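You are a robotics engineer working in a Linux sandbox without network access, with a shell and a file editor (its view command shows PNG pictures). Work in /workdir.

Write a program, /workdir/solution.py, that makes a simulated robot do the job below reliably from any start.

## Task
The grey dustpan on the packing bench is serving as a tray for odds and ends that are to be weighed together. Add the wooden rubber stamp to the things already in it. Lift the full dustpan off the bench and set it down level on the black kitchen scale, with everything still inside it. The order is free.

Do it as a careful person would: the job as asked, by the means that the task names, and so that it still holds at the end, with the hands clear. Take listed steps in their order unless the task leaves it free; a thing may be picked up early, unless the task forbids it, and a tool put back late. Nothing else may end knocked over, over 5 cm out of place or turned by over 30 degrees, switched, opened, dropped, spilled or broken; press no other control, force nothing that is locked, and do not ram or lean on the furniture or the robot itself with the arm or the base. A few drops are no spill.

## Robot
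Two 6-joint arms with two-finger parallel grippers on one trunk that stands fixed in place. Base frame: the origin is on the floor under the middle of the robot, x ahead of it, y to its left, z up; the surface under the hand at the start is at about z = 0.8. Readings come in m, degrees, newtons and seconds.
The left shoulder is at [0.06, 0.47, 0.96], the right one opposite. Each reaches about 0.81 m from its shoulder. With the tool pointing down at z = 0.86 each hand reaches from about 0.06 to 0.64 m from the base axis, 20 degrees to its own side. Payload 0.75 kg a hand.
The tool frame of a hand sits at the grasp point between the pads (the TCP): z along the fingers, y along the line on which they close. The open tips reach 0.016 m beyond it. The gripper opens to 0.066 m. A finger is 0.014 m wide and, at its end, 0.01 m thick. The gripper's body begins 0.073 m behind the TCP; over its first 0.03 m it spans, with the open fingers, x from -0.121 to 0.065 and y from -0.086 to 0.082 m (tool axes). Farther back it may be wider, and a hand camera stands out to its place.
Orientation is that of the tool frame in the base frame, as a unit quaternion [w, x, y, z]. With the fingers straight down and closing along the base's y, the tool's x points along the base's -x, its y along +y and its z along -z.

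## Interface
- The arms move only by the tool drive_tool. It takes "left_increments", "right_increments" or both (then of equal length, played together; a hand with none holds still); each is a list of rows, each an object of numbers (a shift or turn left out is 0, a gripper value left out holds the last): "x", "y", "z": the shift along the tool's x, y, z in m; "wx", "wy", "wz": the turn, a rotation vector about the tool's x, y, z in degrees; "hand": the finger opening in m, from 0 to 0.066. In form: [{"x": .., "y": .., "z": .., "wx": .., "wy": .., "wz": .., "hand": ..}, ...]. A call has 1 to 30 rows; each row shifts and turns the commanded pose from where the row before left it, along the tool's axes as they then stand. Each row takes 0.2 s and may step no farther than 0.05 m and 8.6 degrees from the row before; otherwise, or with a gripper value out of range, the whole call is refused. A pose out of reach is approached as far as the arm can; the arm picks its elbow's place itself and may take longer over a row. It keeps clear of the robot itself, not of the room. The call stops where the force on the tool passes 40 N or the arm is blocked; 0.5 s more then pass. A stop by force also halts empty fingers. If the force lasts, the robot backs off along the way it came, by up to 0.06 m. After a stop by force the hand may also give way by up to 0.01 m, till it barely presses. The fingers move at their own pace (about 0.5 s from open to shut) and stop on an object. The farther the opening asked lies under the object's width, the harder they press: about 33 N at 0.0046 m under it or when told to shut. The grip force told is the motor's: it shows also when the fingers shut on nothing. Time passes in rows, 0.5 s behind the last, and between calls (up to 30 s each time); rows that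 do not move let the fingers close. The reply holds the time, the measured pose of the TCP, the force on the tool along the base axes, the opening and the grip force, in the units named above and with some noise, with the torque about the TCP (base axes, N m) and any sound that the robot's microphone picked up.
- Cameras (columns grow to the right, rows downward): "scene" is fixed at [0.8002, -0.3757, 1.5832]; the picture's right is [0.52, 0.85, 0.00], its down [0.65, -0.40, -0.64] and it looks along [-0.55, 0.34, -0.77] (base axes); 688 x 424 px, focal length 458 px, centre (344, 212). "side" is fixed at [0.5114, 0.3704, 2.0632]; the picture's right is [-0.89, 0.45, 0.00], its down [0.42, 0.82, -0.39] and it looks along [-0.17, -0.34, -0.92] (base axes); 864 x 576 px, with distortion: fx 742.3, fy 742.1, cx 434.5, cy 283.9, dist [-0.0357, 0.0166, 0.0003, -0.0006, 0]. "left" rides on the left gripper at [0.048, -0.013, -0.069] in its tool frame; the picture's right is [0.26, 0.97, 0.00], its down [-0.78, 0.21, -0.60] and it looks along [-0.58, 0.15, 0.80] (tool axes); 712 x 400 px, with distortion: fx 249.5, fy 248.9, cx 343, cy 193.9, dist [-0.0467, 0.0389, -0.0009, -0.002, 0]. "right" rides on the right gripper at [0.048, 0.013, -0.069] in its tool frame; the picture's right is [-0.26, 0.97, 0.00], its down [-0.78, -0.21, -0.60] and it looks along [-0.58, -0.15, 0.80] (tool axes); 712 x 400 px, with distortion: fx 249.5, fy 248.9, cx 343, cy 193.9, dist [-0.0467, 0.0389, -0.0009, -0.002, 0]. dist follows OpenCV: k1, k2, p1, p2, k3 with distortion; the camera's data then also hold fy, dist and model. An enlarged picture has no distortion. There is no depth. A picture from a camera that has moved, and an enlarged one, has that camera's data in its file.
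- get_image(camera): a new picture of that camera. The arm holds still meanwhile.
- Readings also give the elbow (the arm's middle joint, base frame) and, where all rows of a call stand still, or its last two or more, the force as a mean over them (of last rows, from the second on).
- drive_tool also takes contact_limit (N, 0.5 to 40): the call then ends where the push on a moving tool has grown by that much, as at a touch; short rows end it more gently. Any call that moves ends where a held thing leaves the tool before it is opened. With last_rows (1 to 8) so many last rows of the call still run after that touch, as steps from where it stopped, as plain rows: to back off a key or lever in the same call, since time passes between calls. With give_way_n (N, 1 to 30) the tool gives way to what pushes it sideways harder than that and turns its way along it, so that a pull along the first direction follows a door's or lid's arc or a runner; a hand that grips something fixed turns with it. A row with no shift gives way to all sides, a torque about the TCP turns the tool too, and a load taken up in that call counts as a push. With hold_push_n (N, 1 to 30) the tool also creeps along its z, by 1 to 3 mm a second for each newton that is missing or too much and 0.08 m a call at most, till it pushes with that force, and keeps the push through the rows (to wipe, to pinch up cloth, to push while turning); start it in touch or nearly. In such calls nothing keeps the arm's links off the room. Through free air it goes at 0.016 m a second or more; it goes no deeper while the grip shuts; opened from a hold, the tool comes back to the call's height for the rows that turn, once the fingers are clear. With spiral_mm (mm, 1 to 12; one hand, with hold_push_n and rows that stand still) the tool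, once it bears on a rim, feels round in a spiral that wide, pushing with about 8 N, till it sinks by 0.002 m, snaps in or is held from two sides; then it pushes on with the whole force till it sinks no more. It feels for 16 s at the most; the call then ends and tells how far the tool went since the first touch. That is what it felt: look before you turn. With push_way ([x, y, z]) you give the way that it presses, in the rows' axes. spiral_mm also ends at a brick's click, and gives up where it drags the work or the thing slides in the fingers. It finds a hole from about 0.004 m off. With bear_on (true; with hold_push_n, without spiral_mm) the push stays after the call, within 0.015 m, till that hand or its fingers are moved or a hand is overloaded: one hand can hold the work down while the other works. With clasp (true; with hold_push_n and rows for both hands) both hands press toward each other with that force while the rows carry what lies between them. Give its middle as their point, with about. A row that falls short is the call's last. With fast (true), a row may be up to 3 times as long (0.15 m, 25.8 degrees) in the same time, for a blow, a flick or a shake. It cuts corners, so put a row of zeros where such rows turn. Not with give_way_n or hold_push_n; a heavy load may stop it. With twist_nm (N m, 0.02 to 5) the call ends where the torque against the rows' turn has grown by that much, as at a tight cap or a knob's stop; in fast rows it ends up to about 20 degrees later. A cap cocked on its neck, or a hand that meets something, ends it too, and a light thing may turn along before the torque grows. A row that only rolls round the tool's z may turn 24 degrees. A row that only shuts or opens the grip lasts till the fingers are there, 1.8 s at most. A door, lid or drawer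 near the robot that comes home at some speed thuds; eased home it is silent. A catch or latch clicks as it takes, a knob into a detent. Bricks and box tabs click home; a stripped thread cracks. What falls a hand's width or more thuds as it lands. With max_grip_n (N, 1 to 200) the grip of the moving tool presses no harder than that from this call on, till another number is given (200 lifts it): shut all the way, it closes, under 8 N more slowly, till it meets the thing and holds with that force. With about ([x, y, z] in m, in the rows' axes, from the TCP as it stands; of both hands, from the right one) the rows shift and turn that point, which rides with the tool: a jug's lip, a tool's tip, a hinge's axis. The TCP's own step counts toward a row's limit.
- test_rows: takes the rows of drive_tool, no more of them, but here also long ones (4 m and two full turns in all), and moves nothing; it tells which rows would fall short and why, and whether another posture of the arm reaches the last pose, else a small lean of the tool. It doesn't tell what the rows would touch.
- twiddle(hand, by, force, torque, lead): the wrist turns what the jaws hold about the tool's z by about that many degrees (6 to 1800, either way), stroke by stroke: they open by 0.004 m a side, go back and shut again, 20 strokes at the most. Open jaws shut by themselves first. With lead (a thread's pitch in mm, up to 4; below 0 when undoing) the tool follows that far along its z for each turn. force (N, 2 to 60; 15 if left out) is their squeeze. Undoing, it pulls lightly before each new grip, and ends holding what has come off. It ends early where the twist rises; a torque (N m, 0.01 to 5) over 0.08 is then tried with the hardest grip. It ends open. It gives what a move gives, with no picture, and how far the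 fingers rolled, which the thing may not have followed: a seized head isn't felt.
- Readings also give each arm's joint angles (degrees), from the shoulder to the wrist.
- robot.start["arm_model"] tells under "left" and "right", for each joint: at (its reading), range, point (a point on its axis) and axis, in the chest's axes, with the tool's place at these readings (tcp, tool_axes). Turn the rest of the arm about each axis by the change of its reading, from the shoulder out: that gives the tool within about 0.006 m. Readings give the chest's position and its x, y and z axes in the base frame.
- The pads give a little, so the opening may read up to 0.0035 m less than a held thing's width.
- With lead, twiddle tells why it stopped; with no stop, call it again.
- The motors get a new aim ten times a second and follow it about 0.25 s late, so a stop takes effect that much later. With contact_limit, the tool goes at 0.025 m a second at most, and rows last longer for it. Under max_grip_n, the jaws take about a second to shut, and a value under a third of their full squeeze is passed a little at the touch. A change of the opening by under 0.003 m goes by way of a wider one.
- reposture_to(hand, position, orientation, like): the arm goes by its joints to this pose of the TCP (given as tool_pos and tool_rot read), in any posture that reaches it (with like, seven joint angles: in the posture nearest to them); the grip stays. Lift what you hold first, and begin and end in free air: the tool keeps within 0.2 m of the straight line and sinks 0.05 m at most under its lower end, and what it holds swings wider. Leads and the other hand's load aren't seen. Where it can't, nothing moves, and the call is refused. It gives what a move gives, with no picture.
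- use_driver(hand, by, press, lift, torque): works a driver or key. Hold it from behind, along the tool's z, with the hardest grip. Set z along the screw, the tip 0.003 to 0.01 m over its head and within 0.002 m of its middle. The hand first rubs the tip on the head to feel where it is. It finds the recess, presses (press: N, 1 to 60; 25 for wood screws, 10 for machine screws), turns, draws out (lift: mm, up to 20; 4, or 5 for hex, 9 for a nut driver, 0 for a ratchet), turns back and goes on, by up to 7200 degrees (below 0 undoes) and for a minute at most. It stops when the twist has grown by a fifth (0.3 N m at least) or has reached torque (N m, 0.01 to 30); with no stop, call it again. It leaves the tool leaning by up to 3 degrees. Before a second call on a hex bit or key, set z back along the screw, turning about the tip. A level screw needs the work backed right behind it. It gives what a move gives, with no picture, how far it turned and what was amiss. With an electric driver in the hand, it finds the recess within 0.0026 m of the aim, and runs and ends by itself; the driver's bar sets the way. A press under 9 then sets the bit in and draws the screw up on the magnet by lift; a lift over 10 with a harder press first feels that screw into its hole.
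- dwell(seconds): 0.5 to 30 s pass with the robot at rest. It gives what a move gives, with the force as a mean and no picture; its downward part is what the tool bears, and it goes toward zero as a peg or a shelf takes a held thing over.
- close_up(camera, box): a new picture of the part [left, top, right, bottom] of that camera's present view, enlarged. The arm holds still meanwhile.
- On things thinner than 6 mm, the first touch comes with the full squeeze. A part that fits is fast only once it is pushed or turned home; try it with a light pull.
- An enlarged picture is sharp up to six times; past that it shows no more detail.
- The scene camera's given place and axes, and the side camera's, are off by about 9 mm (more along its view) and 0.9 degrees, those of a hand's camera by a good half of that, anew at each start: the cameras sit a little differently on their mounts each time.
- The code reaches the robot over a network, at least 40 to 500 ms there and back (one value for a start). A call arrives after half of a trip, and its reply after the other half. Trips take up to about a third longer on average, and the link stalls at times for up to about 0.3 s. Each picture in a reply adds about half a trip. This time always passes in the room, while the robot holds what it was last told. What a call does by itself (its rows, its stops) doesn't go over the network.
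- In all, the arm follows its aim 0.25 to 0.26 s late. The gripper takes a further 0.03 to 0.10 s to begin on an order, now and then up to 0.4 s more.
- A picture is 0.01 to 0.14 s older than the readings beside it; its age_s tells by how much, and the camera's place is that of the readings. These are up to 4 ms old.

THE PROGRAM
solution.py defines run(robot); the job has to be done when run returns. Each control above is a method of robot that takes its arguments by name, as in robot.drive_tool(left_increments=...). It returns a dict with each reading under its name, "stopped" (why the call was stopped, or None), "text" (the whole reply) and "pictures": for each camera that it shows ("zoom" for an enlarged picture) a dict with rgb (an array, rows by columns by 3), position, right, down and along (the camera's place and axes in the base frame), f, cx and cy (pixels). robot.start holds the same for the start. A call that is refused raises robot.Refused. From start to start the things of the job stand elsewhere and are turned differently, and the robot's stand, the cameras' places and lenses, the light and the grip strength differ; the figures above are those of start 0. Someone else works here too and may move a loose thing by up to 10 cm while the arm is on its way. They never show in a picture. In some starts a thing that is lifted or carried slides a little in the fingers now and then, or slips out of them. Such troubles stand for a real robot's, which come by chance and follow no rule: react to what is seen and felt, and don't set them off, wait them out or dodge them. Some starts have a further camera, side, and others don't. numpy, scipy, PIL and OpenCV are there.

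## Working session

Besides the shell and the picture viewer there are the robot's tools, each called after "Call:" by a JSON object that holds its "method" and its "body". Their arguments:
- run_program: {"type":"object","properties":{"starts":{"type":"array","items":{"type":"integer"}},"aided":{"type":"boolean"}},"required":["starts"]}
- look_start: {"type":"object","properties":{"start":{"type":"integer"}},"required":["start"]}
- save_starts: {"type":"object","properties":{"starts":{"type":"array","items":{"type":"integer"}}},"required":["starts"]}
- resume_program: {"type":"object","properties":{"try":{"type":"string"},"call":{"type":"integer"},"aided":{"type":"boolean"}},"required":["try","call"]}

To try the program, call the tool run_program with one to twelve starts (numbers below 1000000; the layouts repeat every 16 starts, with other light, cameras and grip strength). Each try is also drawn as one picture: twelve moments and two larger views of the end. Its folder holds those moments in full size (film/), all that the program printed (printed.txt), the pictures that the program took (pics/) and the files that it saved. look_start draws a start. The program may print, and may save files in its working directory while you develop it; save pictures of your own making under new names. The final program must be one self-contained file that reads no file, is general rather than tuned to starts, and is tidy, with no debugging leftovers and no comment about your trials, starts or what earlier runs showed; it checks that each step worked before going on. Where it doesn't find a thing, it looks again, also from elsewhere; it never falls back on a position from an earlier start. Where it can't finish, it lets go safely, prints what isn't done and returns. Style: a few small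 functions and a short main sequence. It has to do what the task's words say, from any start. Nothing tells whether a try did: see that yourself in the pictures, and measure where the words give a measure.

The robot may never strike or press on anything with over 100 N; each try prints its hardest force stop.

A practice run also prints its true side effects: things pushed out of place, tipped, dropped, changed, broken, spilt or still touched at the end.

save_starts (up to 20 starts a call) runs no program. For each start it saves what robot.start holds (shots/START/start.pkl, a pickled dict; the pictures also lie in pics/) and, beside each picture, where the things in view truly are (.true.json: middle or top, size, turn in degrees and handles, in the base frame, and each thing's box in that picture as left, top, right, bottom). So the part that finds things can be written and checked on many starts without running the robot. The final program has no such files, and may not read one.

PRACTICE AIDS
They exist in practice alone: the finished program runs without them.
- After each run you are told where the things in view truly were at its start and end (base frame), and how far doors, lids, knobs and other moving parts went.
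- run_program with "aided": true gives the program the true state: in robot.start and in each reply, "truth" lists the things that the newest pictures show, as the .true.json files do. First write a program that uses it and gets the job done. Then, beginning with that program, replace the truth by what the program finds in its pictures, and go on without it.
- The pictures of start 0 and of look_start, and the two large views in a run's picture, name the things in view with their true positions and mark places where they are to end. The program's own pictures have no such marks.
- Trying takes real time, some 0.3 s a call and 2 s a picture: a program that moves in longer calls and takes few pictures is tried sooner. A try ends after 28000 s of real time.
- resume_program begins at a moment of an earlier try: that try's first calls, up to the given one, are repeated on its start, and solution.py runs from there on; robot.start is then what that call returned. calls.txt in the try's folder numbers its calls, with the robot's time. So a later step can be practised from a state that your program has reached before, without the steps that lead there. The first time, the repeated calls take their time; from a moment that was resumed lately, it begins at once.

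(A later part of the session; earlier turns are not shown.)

```bash
cd /workdir; cat src/3_vision.py src/4_chain.py src/5_arm.py
```

```text
# ---------------------------------------------------------------- finding shapes in pictures

class View:
    """An undistorted picture with its camera's pose (x right, y down, z along)."""

    def __init__(self, picture):
        self.focal = np.array([picture['f'], picture.get('fy', picture['f'])])
        self.centre = np.array([picture['cx'], picture['cy']])
        self.pose = shift(*picture['position'])
        axes = np.c_[picture['right'], picture['down'], picture['along']]
        self.pose[:3, :3] = Rotation.from_matrix(axes).as_matrix()
        rgb = np.asarray(picture['rgb'], np.uint8)
        self.usable = np.ones(rgb.shape[:2], np.uint8)
        if picture.get('dist') is not None:
            lens = np.array([[self.focal[0], 0, self.centre[0]], [0, self.focal[1], self.centre[1]], [0, 0, 1]])
            rgb, self.usable = (cv2.undistort(im, lens, np.array(picture['dist'], float)) for im in (rgb, self.usable))
        self.usable = cv2.erode(self.usable, np.ones((7, 7), np.uint8), borderValue=0)
        self.rgb = rgb
        self.channels = colour_channels(rgb)

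    def project(self, points):
        local = apply(inv(self.pose), points)
        return self.centre + self.focal * local[..., :2] / np.maximum(local[..., 2:], 1e-3)

    def shows(self, pixels):
        return sample(self.usable, pixels, cv2.INTER_NEAREST) > 0

    def cover(self, pixels):
        """Leave out the part of the picture that these pixels span."""
        cv2.fillConvexPoly(self.usable, cv2.convexHull(np.clip(pixels, -2e4, 2e4).astype(np.int32)), 0)

    def outline(self, shape, pose):
        """A shape's outline in this picture: points (base frame), pixels, pixel normals, contrasts, weights."""
        points, normals, contrast = shape.outline(apply(inv(pose), self.pose[:3, 3]))
        points = apply(pose, points)
        pixels = self.project(points)
        normals = (normals @ pose[:3, :3].T @ self.pose[:3, :3])[:, :2]
        size = norm(normals, axis=1)
        weights = size / np.maximum(norm(points - self.pose[:3, 3], axis=1), 0.02)
        shown = self.shows(pixels) & (size > 0)
        return points[shown], pixels[shown], normals[shown] / size[shown, None], contrast[shown], weights[shown] / weights.sum()


def sample(image, pixels, mode=cv2.INTER_LINEAR):
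    grid = np.clip(pixels, -1e4, 1e4).astype(np.float32).reshape(len(pixels), -1, 2)
    return cv2.remap(image, grid, None, mode).reshape(pixels.shape[:-1])


def colour_channels(rgb):
    """Brightness and the likeness to the stamp's wood, scaled so that a clear edge is a step of about one."""
    logs = np.log(cv2.GaussianBlur(rgb.astype(np.float32), (0, 0), 0.7) + 12)
    warm, green = logs[..., 0] - logs[..., 2], logs[..., 1] - (logs[..., 0] + logs[..., 2]) / 2
    grey = (np.abs(warm) < 0.35) & (logs[..., 1] > 4.3)
    warm, green = warm - np.median(warm[grey]), green - np.median(green[grey])
    wood = np.interp(warm, (0, 0.6, 0.85, 1.05), (0, 1, 1, 0)) * np.clip(2 - np.abs(green - 0.03) / 0.09, 0, 1)
    return {'light': logs.mean(axis=2) / 0.15, 'wood': 2 * wood.astype(np.float32)}


def edge_strength(view, shape, pixels, normals, contrast, offsets):
    """How much the picture looks like the shape's edge at these offsets along each normal, from 0 to 1."""
    image = view.channels[shape.channel]
    spots = pixels[:, None] + normals[:, None] * offsets[:, None]
    across, along = normals[:, None] * 1.0, normals[:, None, ::-1] * [1.0, -1.0]
    step = sum(sample(image, spots - across + k * along) - sample(image, spots + across + k * along) for k in (-1.5, 0, 1.5)) / 3
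    side = sample(image, spots + along) - sample(image, spots - along)
    step = np.where(contrast[:, None] == 0, np.abs(step), step * contrast[:, None])
    step = np.maximum(step - np.abs(side), 0) * view.shows(spots)
    return step / (step + 0.35)


def match(view, shape, pose, least=0.5):
    """The share of the shape's outline that lies on edges of the picture: of what is in view, but of so much at least."""
    _, pixels, normals, contrast, weights = view.outline(shape, pose)
    if weights.sum() < 0.15:
        return 0.0
    strength = edge_strength(view, shape, pixels, normals, contrast, np.array([-1.0, 0.0, 1.0])).max(axis=1)
    return float(strength @ weights / max(weights.sum(), least))


def refine(view, shape, pose, spread, reaches=(12, 8, 5, 3, 2), prior=None):
    """Pull a pose onto the edges in the picture. It stays near the prior within about the spread (a nudge)."""
    prior = pose if prior is None else prior
    for reach in reaches:
        points, pixels, normals, contrast, weights = view.outline(shape, pose)
        if len(points) < 12:
            break
        offsets = np.arange(-reach - 1, reach + 1.1, 0.5)
        strength = edge_strength(view, shape, pixels, normals, contrast, offsets)
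        peak = (strength >= np.roll(strength, 1, 1)) & (strength >= np.roll(strength, -1, 1))
        strength = strength ** 2 * peak
        arms = points - pose[:3, 3]
        motions = [np.broadcast_to(axis, arms.shape) for axis in np.eye(3)] + [np.cross(np.radians(axis), arms) for axis in np.eye(3)]
        slopes = np.stack([((view.project(points + 1e-4 * m) - pixels) * normals).sum(axis=1) / 1e-4 for m in motions], axis=1)
        trust = 40 * weights / weights.sum()
        step = np.zeros(6)
        for width in reach * np.array([0.6, 0.5, 0.4, 0.35, 0.3, 0.3]) + 0.3:
            votes = strength * np.exp(-0.5 * ((offsets - (slopes @ step)[:, None]) / width) ** 2)
            total = votes.sum(axis=1)
            weighted = slopes.T * trust * total / (total + 0.15) / width ** 2
            stiffness = 1 / np.asarray(spread) ** 2
            step = np.linalg.solve(weighted @ slopes + np.diag(stiffness),
                                   weighted @ (votes @ offsets / (total + 1e-9)) + stiffness * gap(pose, prior))
        pose = nudge(pose, step)
    return pose


def edge_maps(view, channel, blur):
    """For twelve directions, how near each pixel is to an edge that gets darker in that direction."""
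    image = view.channels[channel]
    slope_x, slope_y = (cv2.Sobel(image, cv2.CV_32F, *order) / 4 * view.usable for order in ((1, 0), (0, 1)))
    size = np.hypot(slope_x, slope_y) + 1e-6
    maps = []
    for angle in np.radians(np.arange(0, 360, 30)):
        fit = np.clip(-(slope_x * np.cos(angle) + slope_y * np.sin(angle)) / size, 0, 1) ** 8 * size ** 2 / (size ** 2 + 0.15)
        fit = cv2.blur(fit.astype(np.float32), (3, 3))
        maps.append(cv2.GaussianBlur(cv2.dilate(fit, np.ones((blur | 1,) * 2, np.uint8)), (0, 0), blur / 2))
    signed = np.array(maps)
    either = np.maximum(signed, np.roll(signed, 6, axis=0))
    return np.concatenate([signed - 0.5 * signed.mean(axis=0), either - 0.5 * either.mean(axis=0)])


def search(view, shape, guesses, spread, tries=3000, keep=8, blur=5, least=0.5):
    """The best pose within the spread (a nudge) of any of the guesses, and its match."""
    maps = edge_maps(view, shape.channel, blur)
    random = np.random.default_rng(0)
    spread = np.asarray(spread, float)
    found = []
    for guess in guesses:
        points, _, normals, contrast, weights = view.outline(shape, guess)
        if weights.sum() < 0.15:
            continue
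        pick = np.searchsorted(np.cumsum(weights), (np.arange(80) + 0.5) / 80 * weights.sum())
        angle = np.degrees(np.arctan2(normals[pick, 1], normals[pick, 0])) + 180 * (contrast[pick] < 0)
        layer = np.round(angle / 30).astype(int) % 12 + 12 * (contrast[pick] == 0)
        steps = random.uniform(-1, 1, (tries, 6)) * spread
        for narrow in (0.25, 0.12, 0):
            turns = Rotation.from_rotvec(steps[:, 3:], degrees=True).as_matrix()
            pixels = view.project((points[pick] - guess[:3, 3]) @ turns.transpose(0, 2, 1) + guess[:3, 3] + steps[:, None, :3])
            columns, rows = np.clip(np.round(pixels), 0, [maps.shape[2] - 1, maps.shape[1] - 1]).astype(int).transpose(2, 0, 1)
            scores = (maps[layer, rows, columns] * view.usable[rows, columns]).mean(axis=1) * min(1, weights.sum() / least)
            best = steps[np.argsort(-scores)[:max(4, tries // 100)]]
            steps = np.clip(np.concatenate([best, np.repeat(best, 30, axis=0)]), -spread, spread)
            steps[len(best):] += random.normal(size=(30 * len(best), 6)) * spread * narrow
        found += [(scores.max(), nudge(guess, best[0]), guess)]
    found.sort(key=lambda entry: -entry[0])
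    poses = [refine(view, shape, pose, spread + 1e-5, (1.5 * blur, blur, 3, 2, 2), guess) for _, pose, guess in found[:keep]]
    return max(((pose, match(view, shape, pose, least)) for pose in poses), key=lambda entry: entry[1], default=(None, 0.0))


# ---------------------------------------------------------------- the arms

class Chain:
    """An arm's kinematics, from the robot's own description of it."""

    def __init__(self, start, side):
        model = start['arm_model'][side]
        chest = shift(*start['chest position'])
        chest[:3, :3] = np.array(start['chest axes']).T
        self.used = [i for i, (low, high) in enumerate(model['range']) if high > low]
        self.at, self.limits, axes, points = (np.array(model[key], float)[self.used] for key in ('at', 'range', 'axis', 'point'))
        self.axes = axes @ chest[:3, :3].T / norm(axes, axis=1, keepdims=True)
        self.points = apply(chest, points)
        self.tool = shift(*model['tcp'])
        self.tool[:3, :3] = Rotation.from_matrix(np.array(model['tool_axes']).T).as_matrix()
        self.tool = chest @ self.tool

    def forward(self, joints):
        """The tool's pose, and its nudge for one degree of each joint."""
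        pose, axes, points = np.eye(4), [], []
        for axis, point, angle in zip(self.axes, self.points, joints - self.at):
            axes.append(pose[:3, :3] @ axis)
            points.append(apply(pose, point))
            pose = pose @ shift(*point) @ turn(*axis * angle) @ shift(*-point)
        pose = pose @ self.tool
        return pose, np.c_[np.cross(np.radians(axes), pose[:3, 3] - points), axes].T

    def solve(self, pose, joints):
        """The joint angles for a pose, found from those given; None if it is out of reach."""
        for _ in range(30):
            reached, slopes = self.forward(joints)
            miss = gap(reached, pose)
            if norm(miss[:3]) < 2e-4 and norm(miss[3:]) < 0.05:
                return joints
            step = np.linalg.lstsq(slopes, miss, rcond=None)[0]
            joints = np.clip(joints + step * min(1, 25 / np.abs(step).max()), *self.limits.T)
        return None


DOWN = turn(y=180)
STAND_OFF = 0.09
BLOCKED = 15  # newtons; more than the joints' friction makes up


class Arm:
    """One arm with its gripper and its hand camera."""

    def __init__(self, robot, side):
        self.robot, self.side, self.reply, self.shut = robot, side, robot.start, False
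        self.chain = chain = Chain(robot.start, side)
        self.shoulder, self.wrist = chain.points[1], apply(inv(chain.tool), chain.points[4])
        self.length = norm(np.diff(chain.points[[1, 2, 4]], axis=0), axis=1).sum()
        self.brightest = robot.start['pictures'][side]['rgb']
        self.mount = inv(self.pose()) @ View(robot.start['pictures'][side]).pose
        self.rest = shift(0.24, self.shoulder[1], BENCH + 0.33) @ turn(y=-30) @ DOWN
        self.rest_joints = chain.solve(self.rest, chain.at)

    def pose(self):
        w, x, y, z = self.reply[self.side + '_tool_rot']
        pose = shift(*self.reply[self.side + '_tool_pos'])
        pose[:3, :3] = Rotation.from_quat([x, y, z, w]).as_matrix()
        return pose

    def opening(self):
        return self.reply[self.side + '_gripper_width']

    def holds(self):
        return self.shut and self.opening() > 0.0015

    def twist(self, pose):
        """By how much the hand is turned away from the arm's own direction."""
        outward = pose[:2, 3] - self.shoulder[:2]
        return np.degrees(np.arccos(np.clip(-pose[:2, 0] @ outward / norm(pose[:2, 0]) / norm(outward), -1, 1)))

    def slack(self, pose):
        """How much farther than to this pose the arm could stretch."""
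        return self.length - norm(apply(pose, self.wrist) - self.shoulder)

    def reaches(self, poses, slack=0.022):
        """Whether the arm gets to these poses in turn, neither stretched out nor near a joint's limit."""
        if min(map(self.slack, poses)) < slack:
            return False
        joints = self.rest_joints
        for pose in poses:
            joints = self.chain.solve(pose, joints) if self.twist(pose) < 100 else None
            if joints is None or np.abs(joints[:, None] - self.chain.limits).min() < 10:
                return False
        return True

    def drive(self, rows, **options):
        for first in range(0, len(rows), 30):
            self.reply = self.robot.drive_tool(**{self.side + '_increments': rows[first:first + 30]}, **options)
            if self.reply['stopped']:
                raise Setback(f"the {self.side} arm was stopped: {self.reply['stopped']}")

    def glide(self, target, pace=0.03):
        """One straight move toward a pose, by about this far a row."""
        pose = self.pose()
        whole = gap(pose, target)
        count = int(max(norm(whole[:3]) / pace, norm(whole[3:]) / (200 * pace))) + 1
        rows = []
        for _ in range(count):
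            step = gap(np.eye(4), inv(pose) @ nudge(pose, whole / count))
            rows.append(dict(zip(('x', 'y', 'z', 'wx', 'wy', 'wz'), step.tolist())))
            pose = nudge(pose, whole / count)
        self.drive(rows)

    def move(self, target, pace=0.03, tolerance=0.005):
        """Go to a pose, and make up for what the soft joints leave of the way. Where the hand bears on something, ease off."""
        for _ in range(7):
            self.glide(target, pace)
            if self.reply[self.side + '_force'][2] > BLOCKED:
                self.glide(shift(z=0.008) @ self.pose(), pace)
                return
            miss = gap(self.pose(), target)
            if norm(miss[:3]) < tolerance and norm(miss[3:]) < 300 * tolerance:
                return

    def grip(self, opening):
        self.shut = self.shut or opening == 0
        self.drive([{'hand': opening}])
        self.shut = opening == 0

    def touch_down(self, push):
        """Sink straight down until what is held bears with so many newtons on what is under it."""
        for _ in range(5):
            height = self.pose()[2, 3]
            self.drive([{}] * 20, hold_push_n=push, push_way=(-self.pose()[2, :3]).tolist())
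            if height - self.pose()[2, 3] < 0.004:
                return

    def travel(self, target):
        """Go to a pose by way of the free air over the bench, leaving and arriving along the fingers."""
        here = self.pose()
        height = max(BENCH + 0.17, min(here[2, 3], target[2, 3]))
        for pose in (here, target):
            if pose[2, 3] < height - 0.02:
                self.glide(pose @ shift(z=(height - pose[2, 3]) / min(pose[2, 2], -0.5)), 0.02)
        self.move(target, tolerance=0.008)

    def park(self):
        if norm(gap(self.pose(), self.rest)[:3]) > 0.03:
            self.travel(self.rest)

    def look(self):
        """A picture of the wide open hand's camera, placed by where the fingers appear, and with them left out.
        The black fingers show best in the brightest of all such pictures so far."""
        picture = self.robot.get_image(camera=self.side)['pictures'][self.side]
        self.brightest = np.maximum(self.brightest, picture['rgb'])
        view = View(picture)
        tool = view.pose @ inv(self.mount)
        seen, quality = search(View({**picture, 'rgb': self.brightest}), FINGERS, [tool] * 6, spread(0.012, 0.012, 0.7, 0.7), blur=7)
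        if quality > 0.6:
            view.pose = tool @ inv(seen) @ view.pose
        corners = np.array([(0.010, 0.031, 0.018), (-0.004, 0.031, 0.018), (0.019, 0.061, -0.03), (-0.02, 0.036, -0.03)])
        for side in (-1, 1):
            tips, roots = view.project(apply(tool, corners * [1, side, 1])).reshape(2, 2, 2)
            view.cover(np.r_[tips, tips + 20 * (roots - tips)])
        return view
```

```bash
cd /workdir; cat src/6_find.py
```

```text
# ---------------------------------------------------------------- finding the things on the bench

WORK_AREA = np.array(box((0.2, 0.62), (-0.56, 0.42), (BENCH, BENCH + 0.08)))
FOUND = 0.5


def spread(sideways, up, lean, spin):
    return np.array([sideways, sideways, up, lean, lean, spin])


def close_view(robot, camera, points):
    """An enlarged picture of a fixed camera that takes in these points."""
    whole = View(robot.start['pictures'][camera])
    size = np.array(whole.usable.shape[::-1])
    pixels = whole.project(points)
    low = np.clip(pixels.min(axis=0), 0, size - 60)
    high = np.clip(pixels.max(axis=0), low + 60, size)
    return View(robot.close_up(camera=camera, box=[int(v) for v in (*low, *high)])['pictures']['zoom'])


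def along_ray(view, point, height):
    """The point at this height on the camera's line of sight through the given one."""
    eye = view.pose[:3, 3]
    return eye + (point - eye) * (height - eye[2]) / (point[2] - eye[2])


def at_rest(view, pose, like):
    """A fitted pose with the height and lean of a thing that rests: a picture tells little of how far off it is."""
    return placed(along_ray(view, pose[:3, 3], like[2, 3]), turn(z=gap(like, pose)[5]) @ like)


def misjudged(view, pose, error):
    """A pose with an error (a nudge) in height and lean added to it, on the same line of sight."""
    return placed(along_ray(view, pose[:3, 3], pose[2, 3] + error[2]), nudge(pose, error))


def bench_grid(yaws):
    return [shift(x, y, BENCH) @ turn(z=a) for x in (0.32, 0.42, 0.52) for y in np.arange(-0.4, 0.31, 0.1) for a in yaws]


def find_scale(view, lean):
    """The scale's pose. Its outline doesn't tell at which end the button is; the controls have to show."""
    pose, quality = search(view, SCALE, bench_grid(range(0, 180, 30)), spread(0.05, 0.01 * lean, 0.6 * lean, 15), tries=1000)
    if pose is not None:
        pose, quality = search(view, SCALE, [pose, pose @ turn(z=180)] * 2, spread(0.012, 0.008 * lean, 0.5 * lean, 2), tries=1000)
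    if quality > FOUND and match(view, CONTROLS, pose) > 0.15 + match(view, CONTROLS, pose @ turn(z=180)):
        yield at_rest(view, pose, shift(z=BENCH) @ turn(z=yaw(pose)))


def find_pan(view, lean):
    pose, quality = search(view, PAN, bench_grid((-30, 0, 30)), spread(0.05, 0.012, 1.5 * lean, 15), tries=1500)
    if pose is not None:
        pose, quality = search(view, PAN, [pose] * 4, spread(0.02, 0.015, 8, 8))
    if quality > FOUND:
        yield at_rest(view, pose, shift(z=BENCH) @ turn(z=yaw(pose)))


def wooden_spots(view, cell=0.04):
    """Places on the bench where something of the stamp's colour shows."""
    rows, columns = np.nonzero((view.channels['wood'] > 1) & (view.usable > 0))
    rays = np.c_[(np.c_[columns, rows] - view.centre) / view.focal, np.ones(len(rows))] @ view.pose[:3, :3].T
    depths = (BENCH + 0.03 - view.pose[2, 3]) / np.minimum(rays[:, 2], -0.1)
    spots = view.pose[:3, 3] + rays * depths[:, None]
    areas = (depths / view.focal[0]) ** 2 * np.all((spots > WORK_AREA[0]) & (spots < WORK_AREA[-1]), axis=1)
    owner = np.unique(np.floor(spots[:, :2] / cell), axis=0, return_inverse=True)[1].ravel()
    return [spots[owner == i].mean(axis=0) for i in np.nonzero(np.bincount(owner, areas) > 2.5e-4)[0]]


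def find_stamp(view, lean):
    """An upright stamp may look like one that lies away from the eye, on a long side or on an end.
    Both poses are given, the upright one first unless it fits clearly worse."""
    upright = [shift(z=KNOB_HEIGHT) @ turn(z=a) for a in range(0, 180, 30)]
    lying = [shift(z=height) @ turn(z=a) @ fallen @ shift(z=0.03)
             for height, fallen in ((KNOB, turn(x=90)), (0.024, turn(y=105))) for a in range(0, 360, 30)]
    spots, found = wooden_spots(view), []
    for favour, ways in ((0.07, upright), (0, lying)):
        guesses = [shift(*spot[:2], BENCH) @ way for spot in spots for way in ways]
        pose, quality = search(view, STAMP, guesses, spread(0.025, 0.01, 2 + 2 * lean, 15), tries=500, keep=12, blur=3, least=1)
        if quality > FOUND:
            found.append((quality + favour, at_rest(view, pose, min(guesses, key=lambda guess: norm(gap(guess, pose)[3:])))))
    return [pose for _, pose in sorted(found, key=lambda entry: -entry[0])]


class Thing:
    """Where a thing is, by how much each fixed camera misjudges its height and lean, and where a hand didn't find it."""

    def __init__(self, name, shape, finder):
        self.name, self.shape, self.finder = name, shape, finder
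        self.pose, self.errors, self.missed, self.doubted = None, {}, [], False

    def seen_in(self, view, lean):
        """The likeliest pose in a picture whose camera may lean off by about so many degrees, or None."""
        return min(self.finder(view, lean), default=None,
                   key=lambda pose: sum(norm(gap(pose, missed)[:3]) < 0.02 for missed in self.missed))


class Lookout:
    """Keeps track of the things, as far as it can with one camera, the first in its list, so that their poses agree."""

    def __init__(self, robot, arms):
        self.robot, self.arms = robot, arms
        self.cameras = [camera for camera in ('scene', 'side') if camera in robot.start['pictures']]
        self.pan, self.scale = Thing('dustpan', PAN, find_pan), Thing('scale', SCALE, find_scale)
        self.stamp = Thing('stamp', STAMP, find_stamp)
        self.first_load = self.stamp_spot = None

    def view_of(self, thing, camera=None, margin=0.05):
        points = apply(thing.pose, thing.shape.corners)[:, None] + box(*[(-margin, margin)] * 3)
        view = close_view(self.robot, camera or self.cameras[0], points.reshape(-1, 3))
        if thing is self.scale and self.pan.pose is not None:
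            view.cover(view.project(apply(self.pan.pose, PAN.corners)))
        return view

    def follow(self, thing, camera=None, resting=True, needed=FOUND):
        """Look for a thing around where it should be, and tell whether it shows.
        A pose farther off has to fit clearly better, and a half hidden thing keeps a pose that still fits."""
        camera = camera or self.cameras[0]
        view, error = self.view_of(thing, camera), thing.errors.get(camera)
        guess = thing.pose if error is None else misjudged(view, thing.pose, error)
        shown = view.outline(thing.shape, guess)[-1].sum()
        enough = needed * min(1, 2 * shown)
        if error is not None and shown < 0.65 and match(view, thing.shape, guess) > 0.6 * enough:
            return True
        guesses = [guess if resting else shift(z=-drop) @ guess for drop in (0, 0, 0, 0.02, 0.04)]
        seen, quality = search(view, thing.shape, guesses, spread(0.035, 0.015, 2 if resting else 6, 10))
        if error is not None:
            near = search(view, thing.shape, [guess] * 2, spread(0.012, 0.002 if resting else 0.006, 0.7, 3), tries=1000)
            seen, quality = near if near[1] > quality - 0.04 else (seen, quality)
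        if quality > enough and (resting or error is None):
            thing.pose = at_rest(view, seen, thing.pose)
            thing.errors.setdefault(camera, gap(thing.pose, seen) * [0, 0, 1, 1, 1, 0])
        elif quality > enough:
            thing.pose = misjudged(view, seen, -error)
        return quality > enough

    def spot(self, thing, camera):
        """Look for a thing all over the bench, and tell whether it shows. What looks like it has to bear a closer look."""
        view, before = close_view(self.robot, camera, WORK_AREA), thing.pose
        for _ in range(3):
            thing.pose = thing.seen_in(view, 1)
            if thing.pose is None:
                break
            if self.follow(thing, camera):
                return True
            view.cover(view.project(apply(thing.pose, thing.shape.corners)))
        thing.pose = before
        return False

    def locate(self, thing):
        return thing.pose is not None and self.follow(thing) or self.spot(thing, self.cameras[0])

    def find(self, thing):
        """Look for a thing from one place after another: with the fixed cameras, then with the hands' cameras."""
        if self.locate(thing) or any(self.spot(thing, camera) for camera in self.cameras[1:]):
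            return
        for x, y, arm in itertools.product((0.3, 0.4), (0.28, 0.08), self.arms):
            arm.grip(WIDE_OPEN)
            arm.travel(shift(x, np.copysign(y, arm.shoulder[1]), BENCH + 0.28) @ DOWN)
            pose = thing.seen_in(arm.look(), 5)
            arm.park()
            if pose is not None:
                thing.pose = pose
                return
        raise Setback(f'the {thing.name} is nowhere to be seen')

    def settle_pan(self):
        """Mend the pan's pose by what it rests on: the bench, the scale, or both, when it leans on the scale's edge."""
        view = View(self.robot.start['pictures'][self.cameras[0]])
        low, half, high = (at_rest(view, self.pan.pose, level(self.pan.pose, BENCH + k * SCALE_TOP)) for k in (0, 0.5, 1))
        apart = abs((inv(self.scale.pose) @ low)[1, 3])
        self.pan.pose = low if apart > 0.28 else half if apart > 0.13 else high
        if self.pan.pose is not half:
            self.pan.errors.clear()
        self.follow(self.pan, resting=False)

    def check_unmoved(self, thing, seen):
        """Give up a grasp if the thing is no longer where it was. Where the fixed camera can't tell, the pose seen from
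        the hand counts; as that may be off by as much, no grasp is given up twice in a row."""
        before = thing.pose
        now = thing.pose if self.follow(thing) else seen
        thing.doubted = norm(gap(before, now)[:2]) > 0.02 and not thing.doubted
        if thing.doubted:
            raise Setback(f'the {thing.name} seems to have been moved')

    def survey(self):
        """With the arms out of the way, find all three things."""
        for arm in self.arms:
            arm.park()
        for _ in range(len(self.cameras)):
            if self.locate(self.pan) and self.locate(self.scale):
                break
            self.cameras.append(self.cameras.pop(0))
        else:
            self.find(self.pan)
            self.find(self.scale)
        self.settle_pan()
        if self.first_load is None:
            self.first_load = self.load_colours()
        self.trace_stamp()

    def trace_stamp(self):
        """Find the stamp, first where it was put. There less of its outline has to show, as it may adjoin things of its colour."""
        self.stamp.pose = None if self.stamp_spot is None else self.pan.pose @ self.stamp_spot
        if self.stamp.pose is None or not self.follow(self.stamp, needed=0.4):
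            self.find(self.stamp)
        self.stamp_spot = inv(self.pan.pose) @ self.stamp.pose if self.stamp_in_pan() else None

    def stamp_in_pan(self):
        x, y, _ = apply(inv(self.pan.pose) @ self.stamp.pose, [0, 0, -0.04])
        return abs(x) < 0.085 and abs(y) < 0.12

    def pan_on_scale(self):
        miss = gap(WEIGHING_PLACE, inv(self.scale.pose) @ self.pan.pose)
        return abs(miss[0]) < 0.025 and -0.012 < miss[1] < 0.02 and abs(miss[5]) < 10

    def load_is_whole(self):
        """Whether each colour that the pan held at first is still in it. The walls hide more or less of each."""
        return np.all(self.load_colours() > self.first_load / 4 - 1e-4)

    def load_colours(self, cell=0.002):
        """How much of the pan's floor is covered by things of each strong hue, in square metres."""
        floor = pan_floor((-0.078, 0.088), (-0.12, 0.12), cell)
        colours = sample_colours(self.view_of(self.pan), apply(self.pan.pose, floor))
        hue, saturation, _ = cv2.cvtColor(colours / np.median(colours, axis=(0, 1)), cv2.COLOR_RGB2HSV).reshape(-1, 3).T
        return np.bincount(np.round(hue[saturation > 0.4] / 30).astype(int) % 12, minlength=12) * cell ** 2


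def pan_floor(xs, ys, cell):
    return np.stack(np.meshgrid(np.arange(*xs, cell), np.arange(*ys, cell), PAN_FLOOR + 0.004), axis=-1)[:, :, 0]


def sample_colours(view, points):
    pixels = view.project(points)
    return np.stack([sample(view.rgb[..., i].astype(np.float32), pixels) for i in range(3)], axis=-1)
```

```bash
cd /workdir; cat src/7_steps.py
```

```text
# ---------------------------------------------------------------- the steps of the job

WEIGHING_PLACE = shift(0, 0.042, SCALE_TOP)  # off the middle, so that the pan doesn't rest on the tare button
STAMP_LIFT = 0.072
PAN_LIFT = 0.055
PAN_STRIDE = 0.045  # from one look to the next, so that a pan that has slid is not dragged far
MOST_STEPS = 24
HAND_BODY = np.array(box(np.linspace(-0.121, 0.065, 7), np.linspace(-0.086, 0.086, 7), [-0.073]))
OPEN_FINGERS = np.array(box([0], (-0.04, 0.04), [0.016]) + box((-0.015, 0.015), (-0.055, 0.055), [-0.03]))


def plan(arms, pose, grasps, places, ease, allowed=lambda tool: True):
    """The cheapest way for one arm to take a thing and put it down. Grasps and places come as (cost, pose).
    It costs much to leave the arm less slack than the ease: stretched out, it cannot lift, and misreads its forces."""
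    options = []
    for (grasp_cost, grasp), (place_cost, place), arm in itertools.product(grasps, places, arms):
        strain = max(0, ease - arm.slack(pose @ grasp), ease - arm.slack(place @ grasp))
        options.append((grasp_cost + place_cost + 4000 * strain + 0.05 * arm.twist(pose @ grasp), arm, grasp, place))
    for _, arm, grasp, place in sorted(options, key=lambda option: option[0]):
        ends = pose @ grasp, place @ grasp
        way = [step for end in ends for step in (end @ shift(z=-STAND_OFF), end, shift(z=STAMP_LIFT) @ end)]
        if allowed(ends[1]) and arm.reaches(way):
            return arm, grasp, place
    raise Setback('no arm reaches both the thing and its place')


def take(lookout, arm, thing, grasp, last_look, opening, widths, flat):
    """Close in on a thing by what the hand's camera shows of it, and grip it. On a flat part the fingers are set square."""
    pose, aim = thing.pose, thing.pose @ grasp
    arm.grip(WIDE_OPEN)
    arm.look()
    arm.travel(aim @ shift(z=-last_look - 0.06))
    leeways = spread(0.05, 0.025, 7, 10), spread(0.014, 0.014, 3.5, 3.5), spread(0.007, 0.007, 2.5, 2.5)
    for leeway, distance in zip(leeways, (last_look + 0.025, last_look, None)):
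        pose, quality = search(arm.look(), thing.shape, [pose] * 8, leeway)
        if quality < 0.45:
            thing.missed.append(thing.pose)
            raise Setback(f'the {thing.name} is not where it was seen')
        if leeway is leeways[0]:
            lookout.check_unmoved(thing, pose)
        wanted = pose @ grasp
        aim = wanted if flat and arm.reaches([wanted], 0.008) else placed(wanted[:3, 3], aim)
        if distance:
            arm.move(aim @ shift(z=-distance), 0.012)
    arm.grip(opening)
    arm.move(aim, 0.01, 0.003)
    arm.grip(0)
    if not widths[0] < arm.opening() < widths[1]:
        raise Setback(f'the fingers missed the {thing.name}')


def check_hold(arm, thing):
    if not arm.holds():
        raise Setback(f'the {thing.name} slipped out of the fingers')


def set_down(arm, push):
    """Rest what the hand holds on what is under it, open the fingers and draw them back."""
    if arm.holds():
        arm.touch_down(push)
    arm.grip(min(arm.opening() + 0.025, WIDE_OPEN))
    arm.glide(arm.pose() @ shift(z=-0.06), 0.012)


def clear_of(pan, points):
    """Whether these points of the hand stay above the pan with its load, and above the bench."""
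    x, y, z = apply(inv(pan), points).T
    height = np.interp(x, (-0.22, -0.21, 0.045, 0.06, 0.12), (0, 0.054, 0.054, 0.018, 0)) * (np.abs(y) < 0.13)
    return np.all(z > height + 0.002)


def stamp_grasps(stamp, pan):
    """Ways to grip the knob from above. It costs to lean the hand, and to close it askew of a stamp that has fallen over."""
    knob = shift(*stamp[:2, 3], max(stamp[2, 3], BENCH + 0.023))
    grasps = []
    for heading, pitch in itertools.product(range(-180, 180, 15), range(0, 46, 5)):
        tool = knob @ turn(z=heading) @ turn(y=-pitch) @ DOWN
        askew = abs(tool[:3, 1] @ stamp[:3, 2])
        if askew < 0.7 and clear_of(pan, apply(tool, np.r_[HAND_BODY, OPEN_FINGERS])):
            grasps.append((pitch + 200 * askew ** 2, inv(stamp) @ tool))
    return grasps


def room_in_pan(view, pan, cell=0.002):
    """Points of the pan's floor (in its frame), and how far each is from the walls and from what lies there.
    The back and the right side are left free for the hand that will carry the pan."""
    floor = pan_floor((-0.044, 0.072), (-0.076, 0.12), cell)
    colours = np.log(sample_colours(view, apply(pan, floor)) + 12)
    warm, light = cv2.blur(colours[..., 0] - colours[..., 2], (2, 2)), cv2.medianBlur(colours.mean(axis=2), 5)
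    coloured = np.abs(warm - np.median(warm)) > 0.2
    bright = cv2.morphologyEx(light, cv2.MORPH_TOPHAT, np.ones((19, 19))) > 0.25
    free = ~(ndimage.binary_fill_holes(coloured) | ndimage.binary_opening(bright, np.ones((4, 4))))
    return floor, cell * ndimage.distance_transform_edt(np.pad(free, 1))[1:-1, 1:-1]


def stamp_places(view, pan, stamp):
    """The best free place in the pan for each way of turning the stamp. The tighter it is, the more it costs."""
    floor, room = room_in_pan(view, pan)
    cell = floor[0, 1, 0] - floor[0, 0, 0]
    cells = np.stack(np.meshgrid(*map(np.arange, room.shape[::-1])), axis=-1)
    places = []
    for angle in range(-180, 180, 15):
        turned = placed([0, 0, 0], turn(z=angle) @ stamp)
        footprint = apply(turned, STAMP.corners[::25])[:, :2] @ pan[:2, :2] / cell
        crowding = np.mean([np.exp(-sample(room, cells + corner) / 0.008) for corner in footprint], axis=0)
        best = np.unravel_index(crowding.argmin(), room.shape)
        spot = apply(pan, [*floor[best][:2], PAN_FLOOR + stamp[2, 3] - BENCH])
        places.append((300 * crowding[best] + 0.02 * abs(angle), placed(spot, turned)))
    return places


def stamp_halts(pan, scale, stamp):
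    """Places on the bench between the pan and the scale, at a high cost, for the other arm to take over."""
    x, y = (pan[:2, 3] + scale[:2, 3]) / 2
    return [(1000, placed([x - 0.05, y, stamp[2, 3]], turn(z=angle) @ stamp)) for angle in range(-180, 180, 30)]


def add_stamp(lookout):
    """Carry the stamp toward the pan, and into it if one arm reaches that far."""
    stamp, pan = lookout.stamp, lookout.pan
    places = stamp_places(lookout.view_of(pan), pan.pose, stamp.pose) + stamp_halts(pan.pose, lookout.scale.pose, stamp.pose)
    arm, grasp, place = plan(lookout.arms, stamp.pose, stamp_grasps(stamp.pose, pan.pose), places, 0.07,
                             lambda tool: clear_of(pan.pose, apply(tool, HAND_BODY)))
    spot = inv(pan.pose) @ place

    def bring(goal):
        arm.move(nudge(arm.pose(), gap(stamp.pose, goal)), 0.015)
        stamp.pose = goal
        check_hold(arm, stamp)

    take(lookout, arm, stamp, grasp, last_look=0.03, opening=WIDE_OPEN, widths=(0.022, 0.04), flat=False)
    lookout.follow(stamp)
    bring(shift(z=STAMP_LIFT) @ stamp.pose)
    for _ in range(3):
        bring(shift(z=STAMP_LIFT) @ pan.pose @ spot)
        lookout.locate(pan)
        lookout.follow(stamp)
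        if norm(gap(stamp.pose, pan.pose @ spot)[:2]) < 0.012:
            break
    bring(shift(z=0.015) @ pan.pose @ spot)
    set_down(arm, 2)
    lookout.stamp_spot = spot


def pan_grasps():
    """Ways to grip the back wall beside the handle, near the centre of mass. Held by the handle, the full pan tips forward."""
    return [(abs(lean - 15), shift(-0.0807, -0.04 * side, 0.028) @ turn(z=90 * side) @ turn(y=-lean) @ DOWN)
            for side in (1, -1) for lean in range(5, 26, 5)]


def pan_places(pan, scale):
    """The place on the scale, and at a high cost those on the bench on the way there, for the other arm to take over."""
    halts = np.arange(0.3, (inv(scale) @ pan)[1, 3] - 0.04, 0.02)
    return [(0, scale @ WEIGHING_PLACE)] + [(400 * y, scale @ shift(0, y)) for y in halts]


def carry_pan(lookout):
    """Carry the pan toward the scale, and onto it if one arm reaches that far."""
    pan, scale = lookout.pan, lookout.scale
    arm, grasp, place = plan(lookout.arms, pan.pose, pan_grasps(), pan_places(pan.pose, scale.pose), 0.1)
    spot = inv(scale.pose) @ place

    def bring(goal, tolerance):
        arm.move(goal @ inv(pan.pose) @ arm.pose(), 0.012, tolerance)
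        pan.pose = goal
        check_hold(arm, pan)

    take(lookout, arm, pan, grasp, last_look=0.08, opening=0.024, widths=(0.0015, 0.008), flat=True)
    lookout.locate(pan)
    way = np.zeros(6)
    for _ in range(20):
        bring(level(nudge(pan.pose, way), BENCH + PAN_LIFT), 0.008)
        lookout.follow(pan, resting=False)
        if pan.pose[2, 3] < BENCH + PAN_LIFT - 0.02 or tilt(pan.pose) > 7:
            raise Setback('the dustpan slid in the fingers')
        if norm(gap(pan.pose, scale.pose)[:2]) > 0.2:
            lookout.locate(scale)
        way = gap(pan.pose, scale.pose @ spot)
        if norm(way[:2]) < 0.015:
            break
        way *= min(1, PAN_STRIDE / norm(way[:2]))
    bring(shift(z=0.012) @ scale.pose @ spot, 0.005)
    set_down(arm, 4)
    pan.pose = scale.pose @ spot


def next_step(lookout):
    """With the hands free, look at the bench. Tell what isn't done, and the step that does it."""
    for arm in lookout.arms:
        if arm.shut:
            set_down(arm, 3)
    lookout.survey()
    if not lookout.stamp_in_pan():
        return 'the stamp is not in the dustpan, nor the dustpan weighed with it', add_stamp
    if not lookout.pan_on_scale():
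        return 'the dustpan is not on the scale', carry_pan
    if not lookout.load_is_whole():
        return 'something that was in the dustpan is no longer seen in it', None
    return None, None


def run(robot):
    lookout = Lookout(robot, [Arm(robot, 'right'), Arm(robot, 'left')])
    undone = 'the stamp, the dustpan and the scale were not all found'
    for steps_left in range(MOST_STEPS, -1, -1):
        try:
            undone, step = next_step(lookout)
            if not (step and steps_left):
                break
            step(lookout)
        except (Setback, robot.Refused) as setback:
            print(f'Looking again, since {setback}.')
    print(f'Not done: {undone}.' if undone else 'Done: the dustpan is on the scale, with the stamp and its other things in it.')
```

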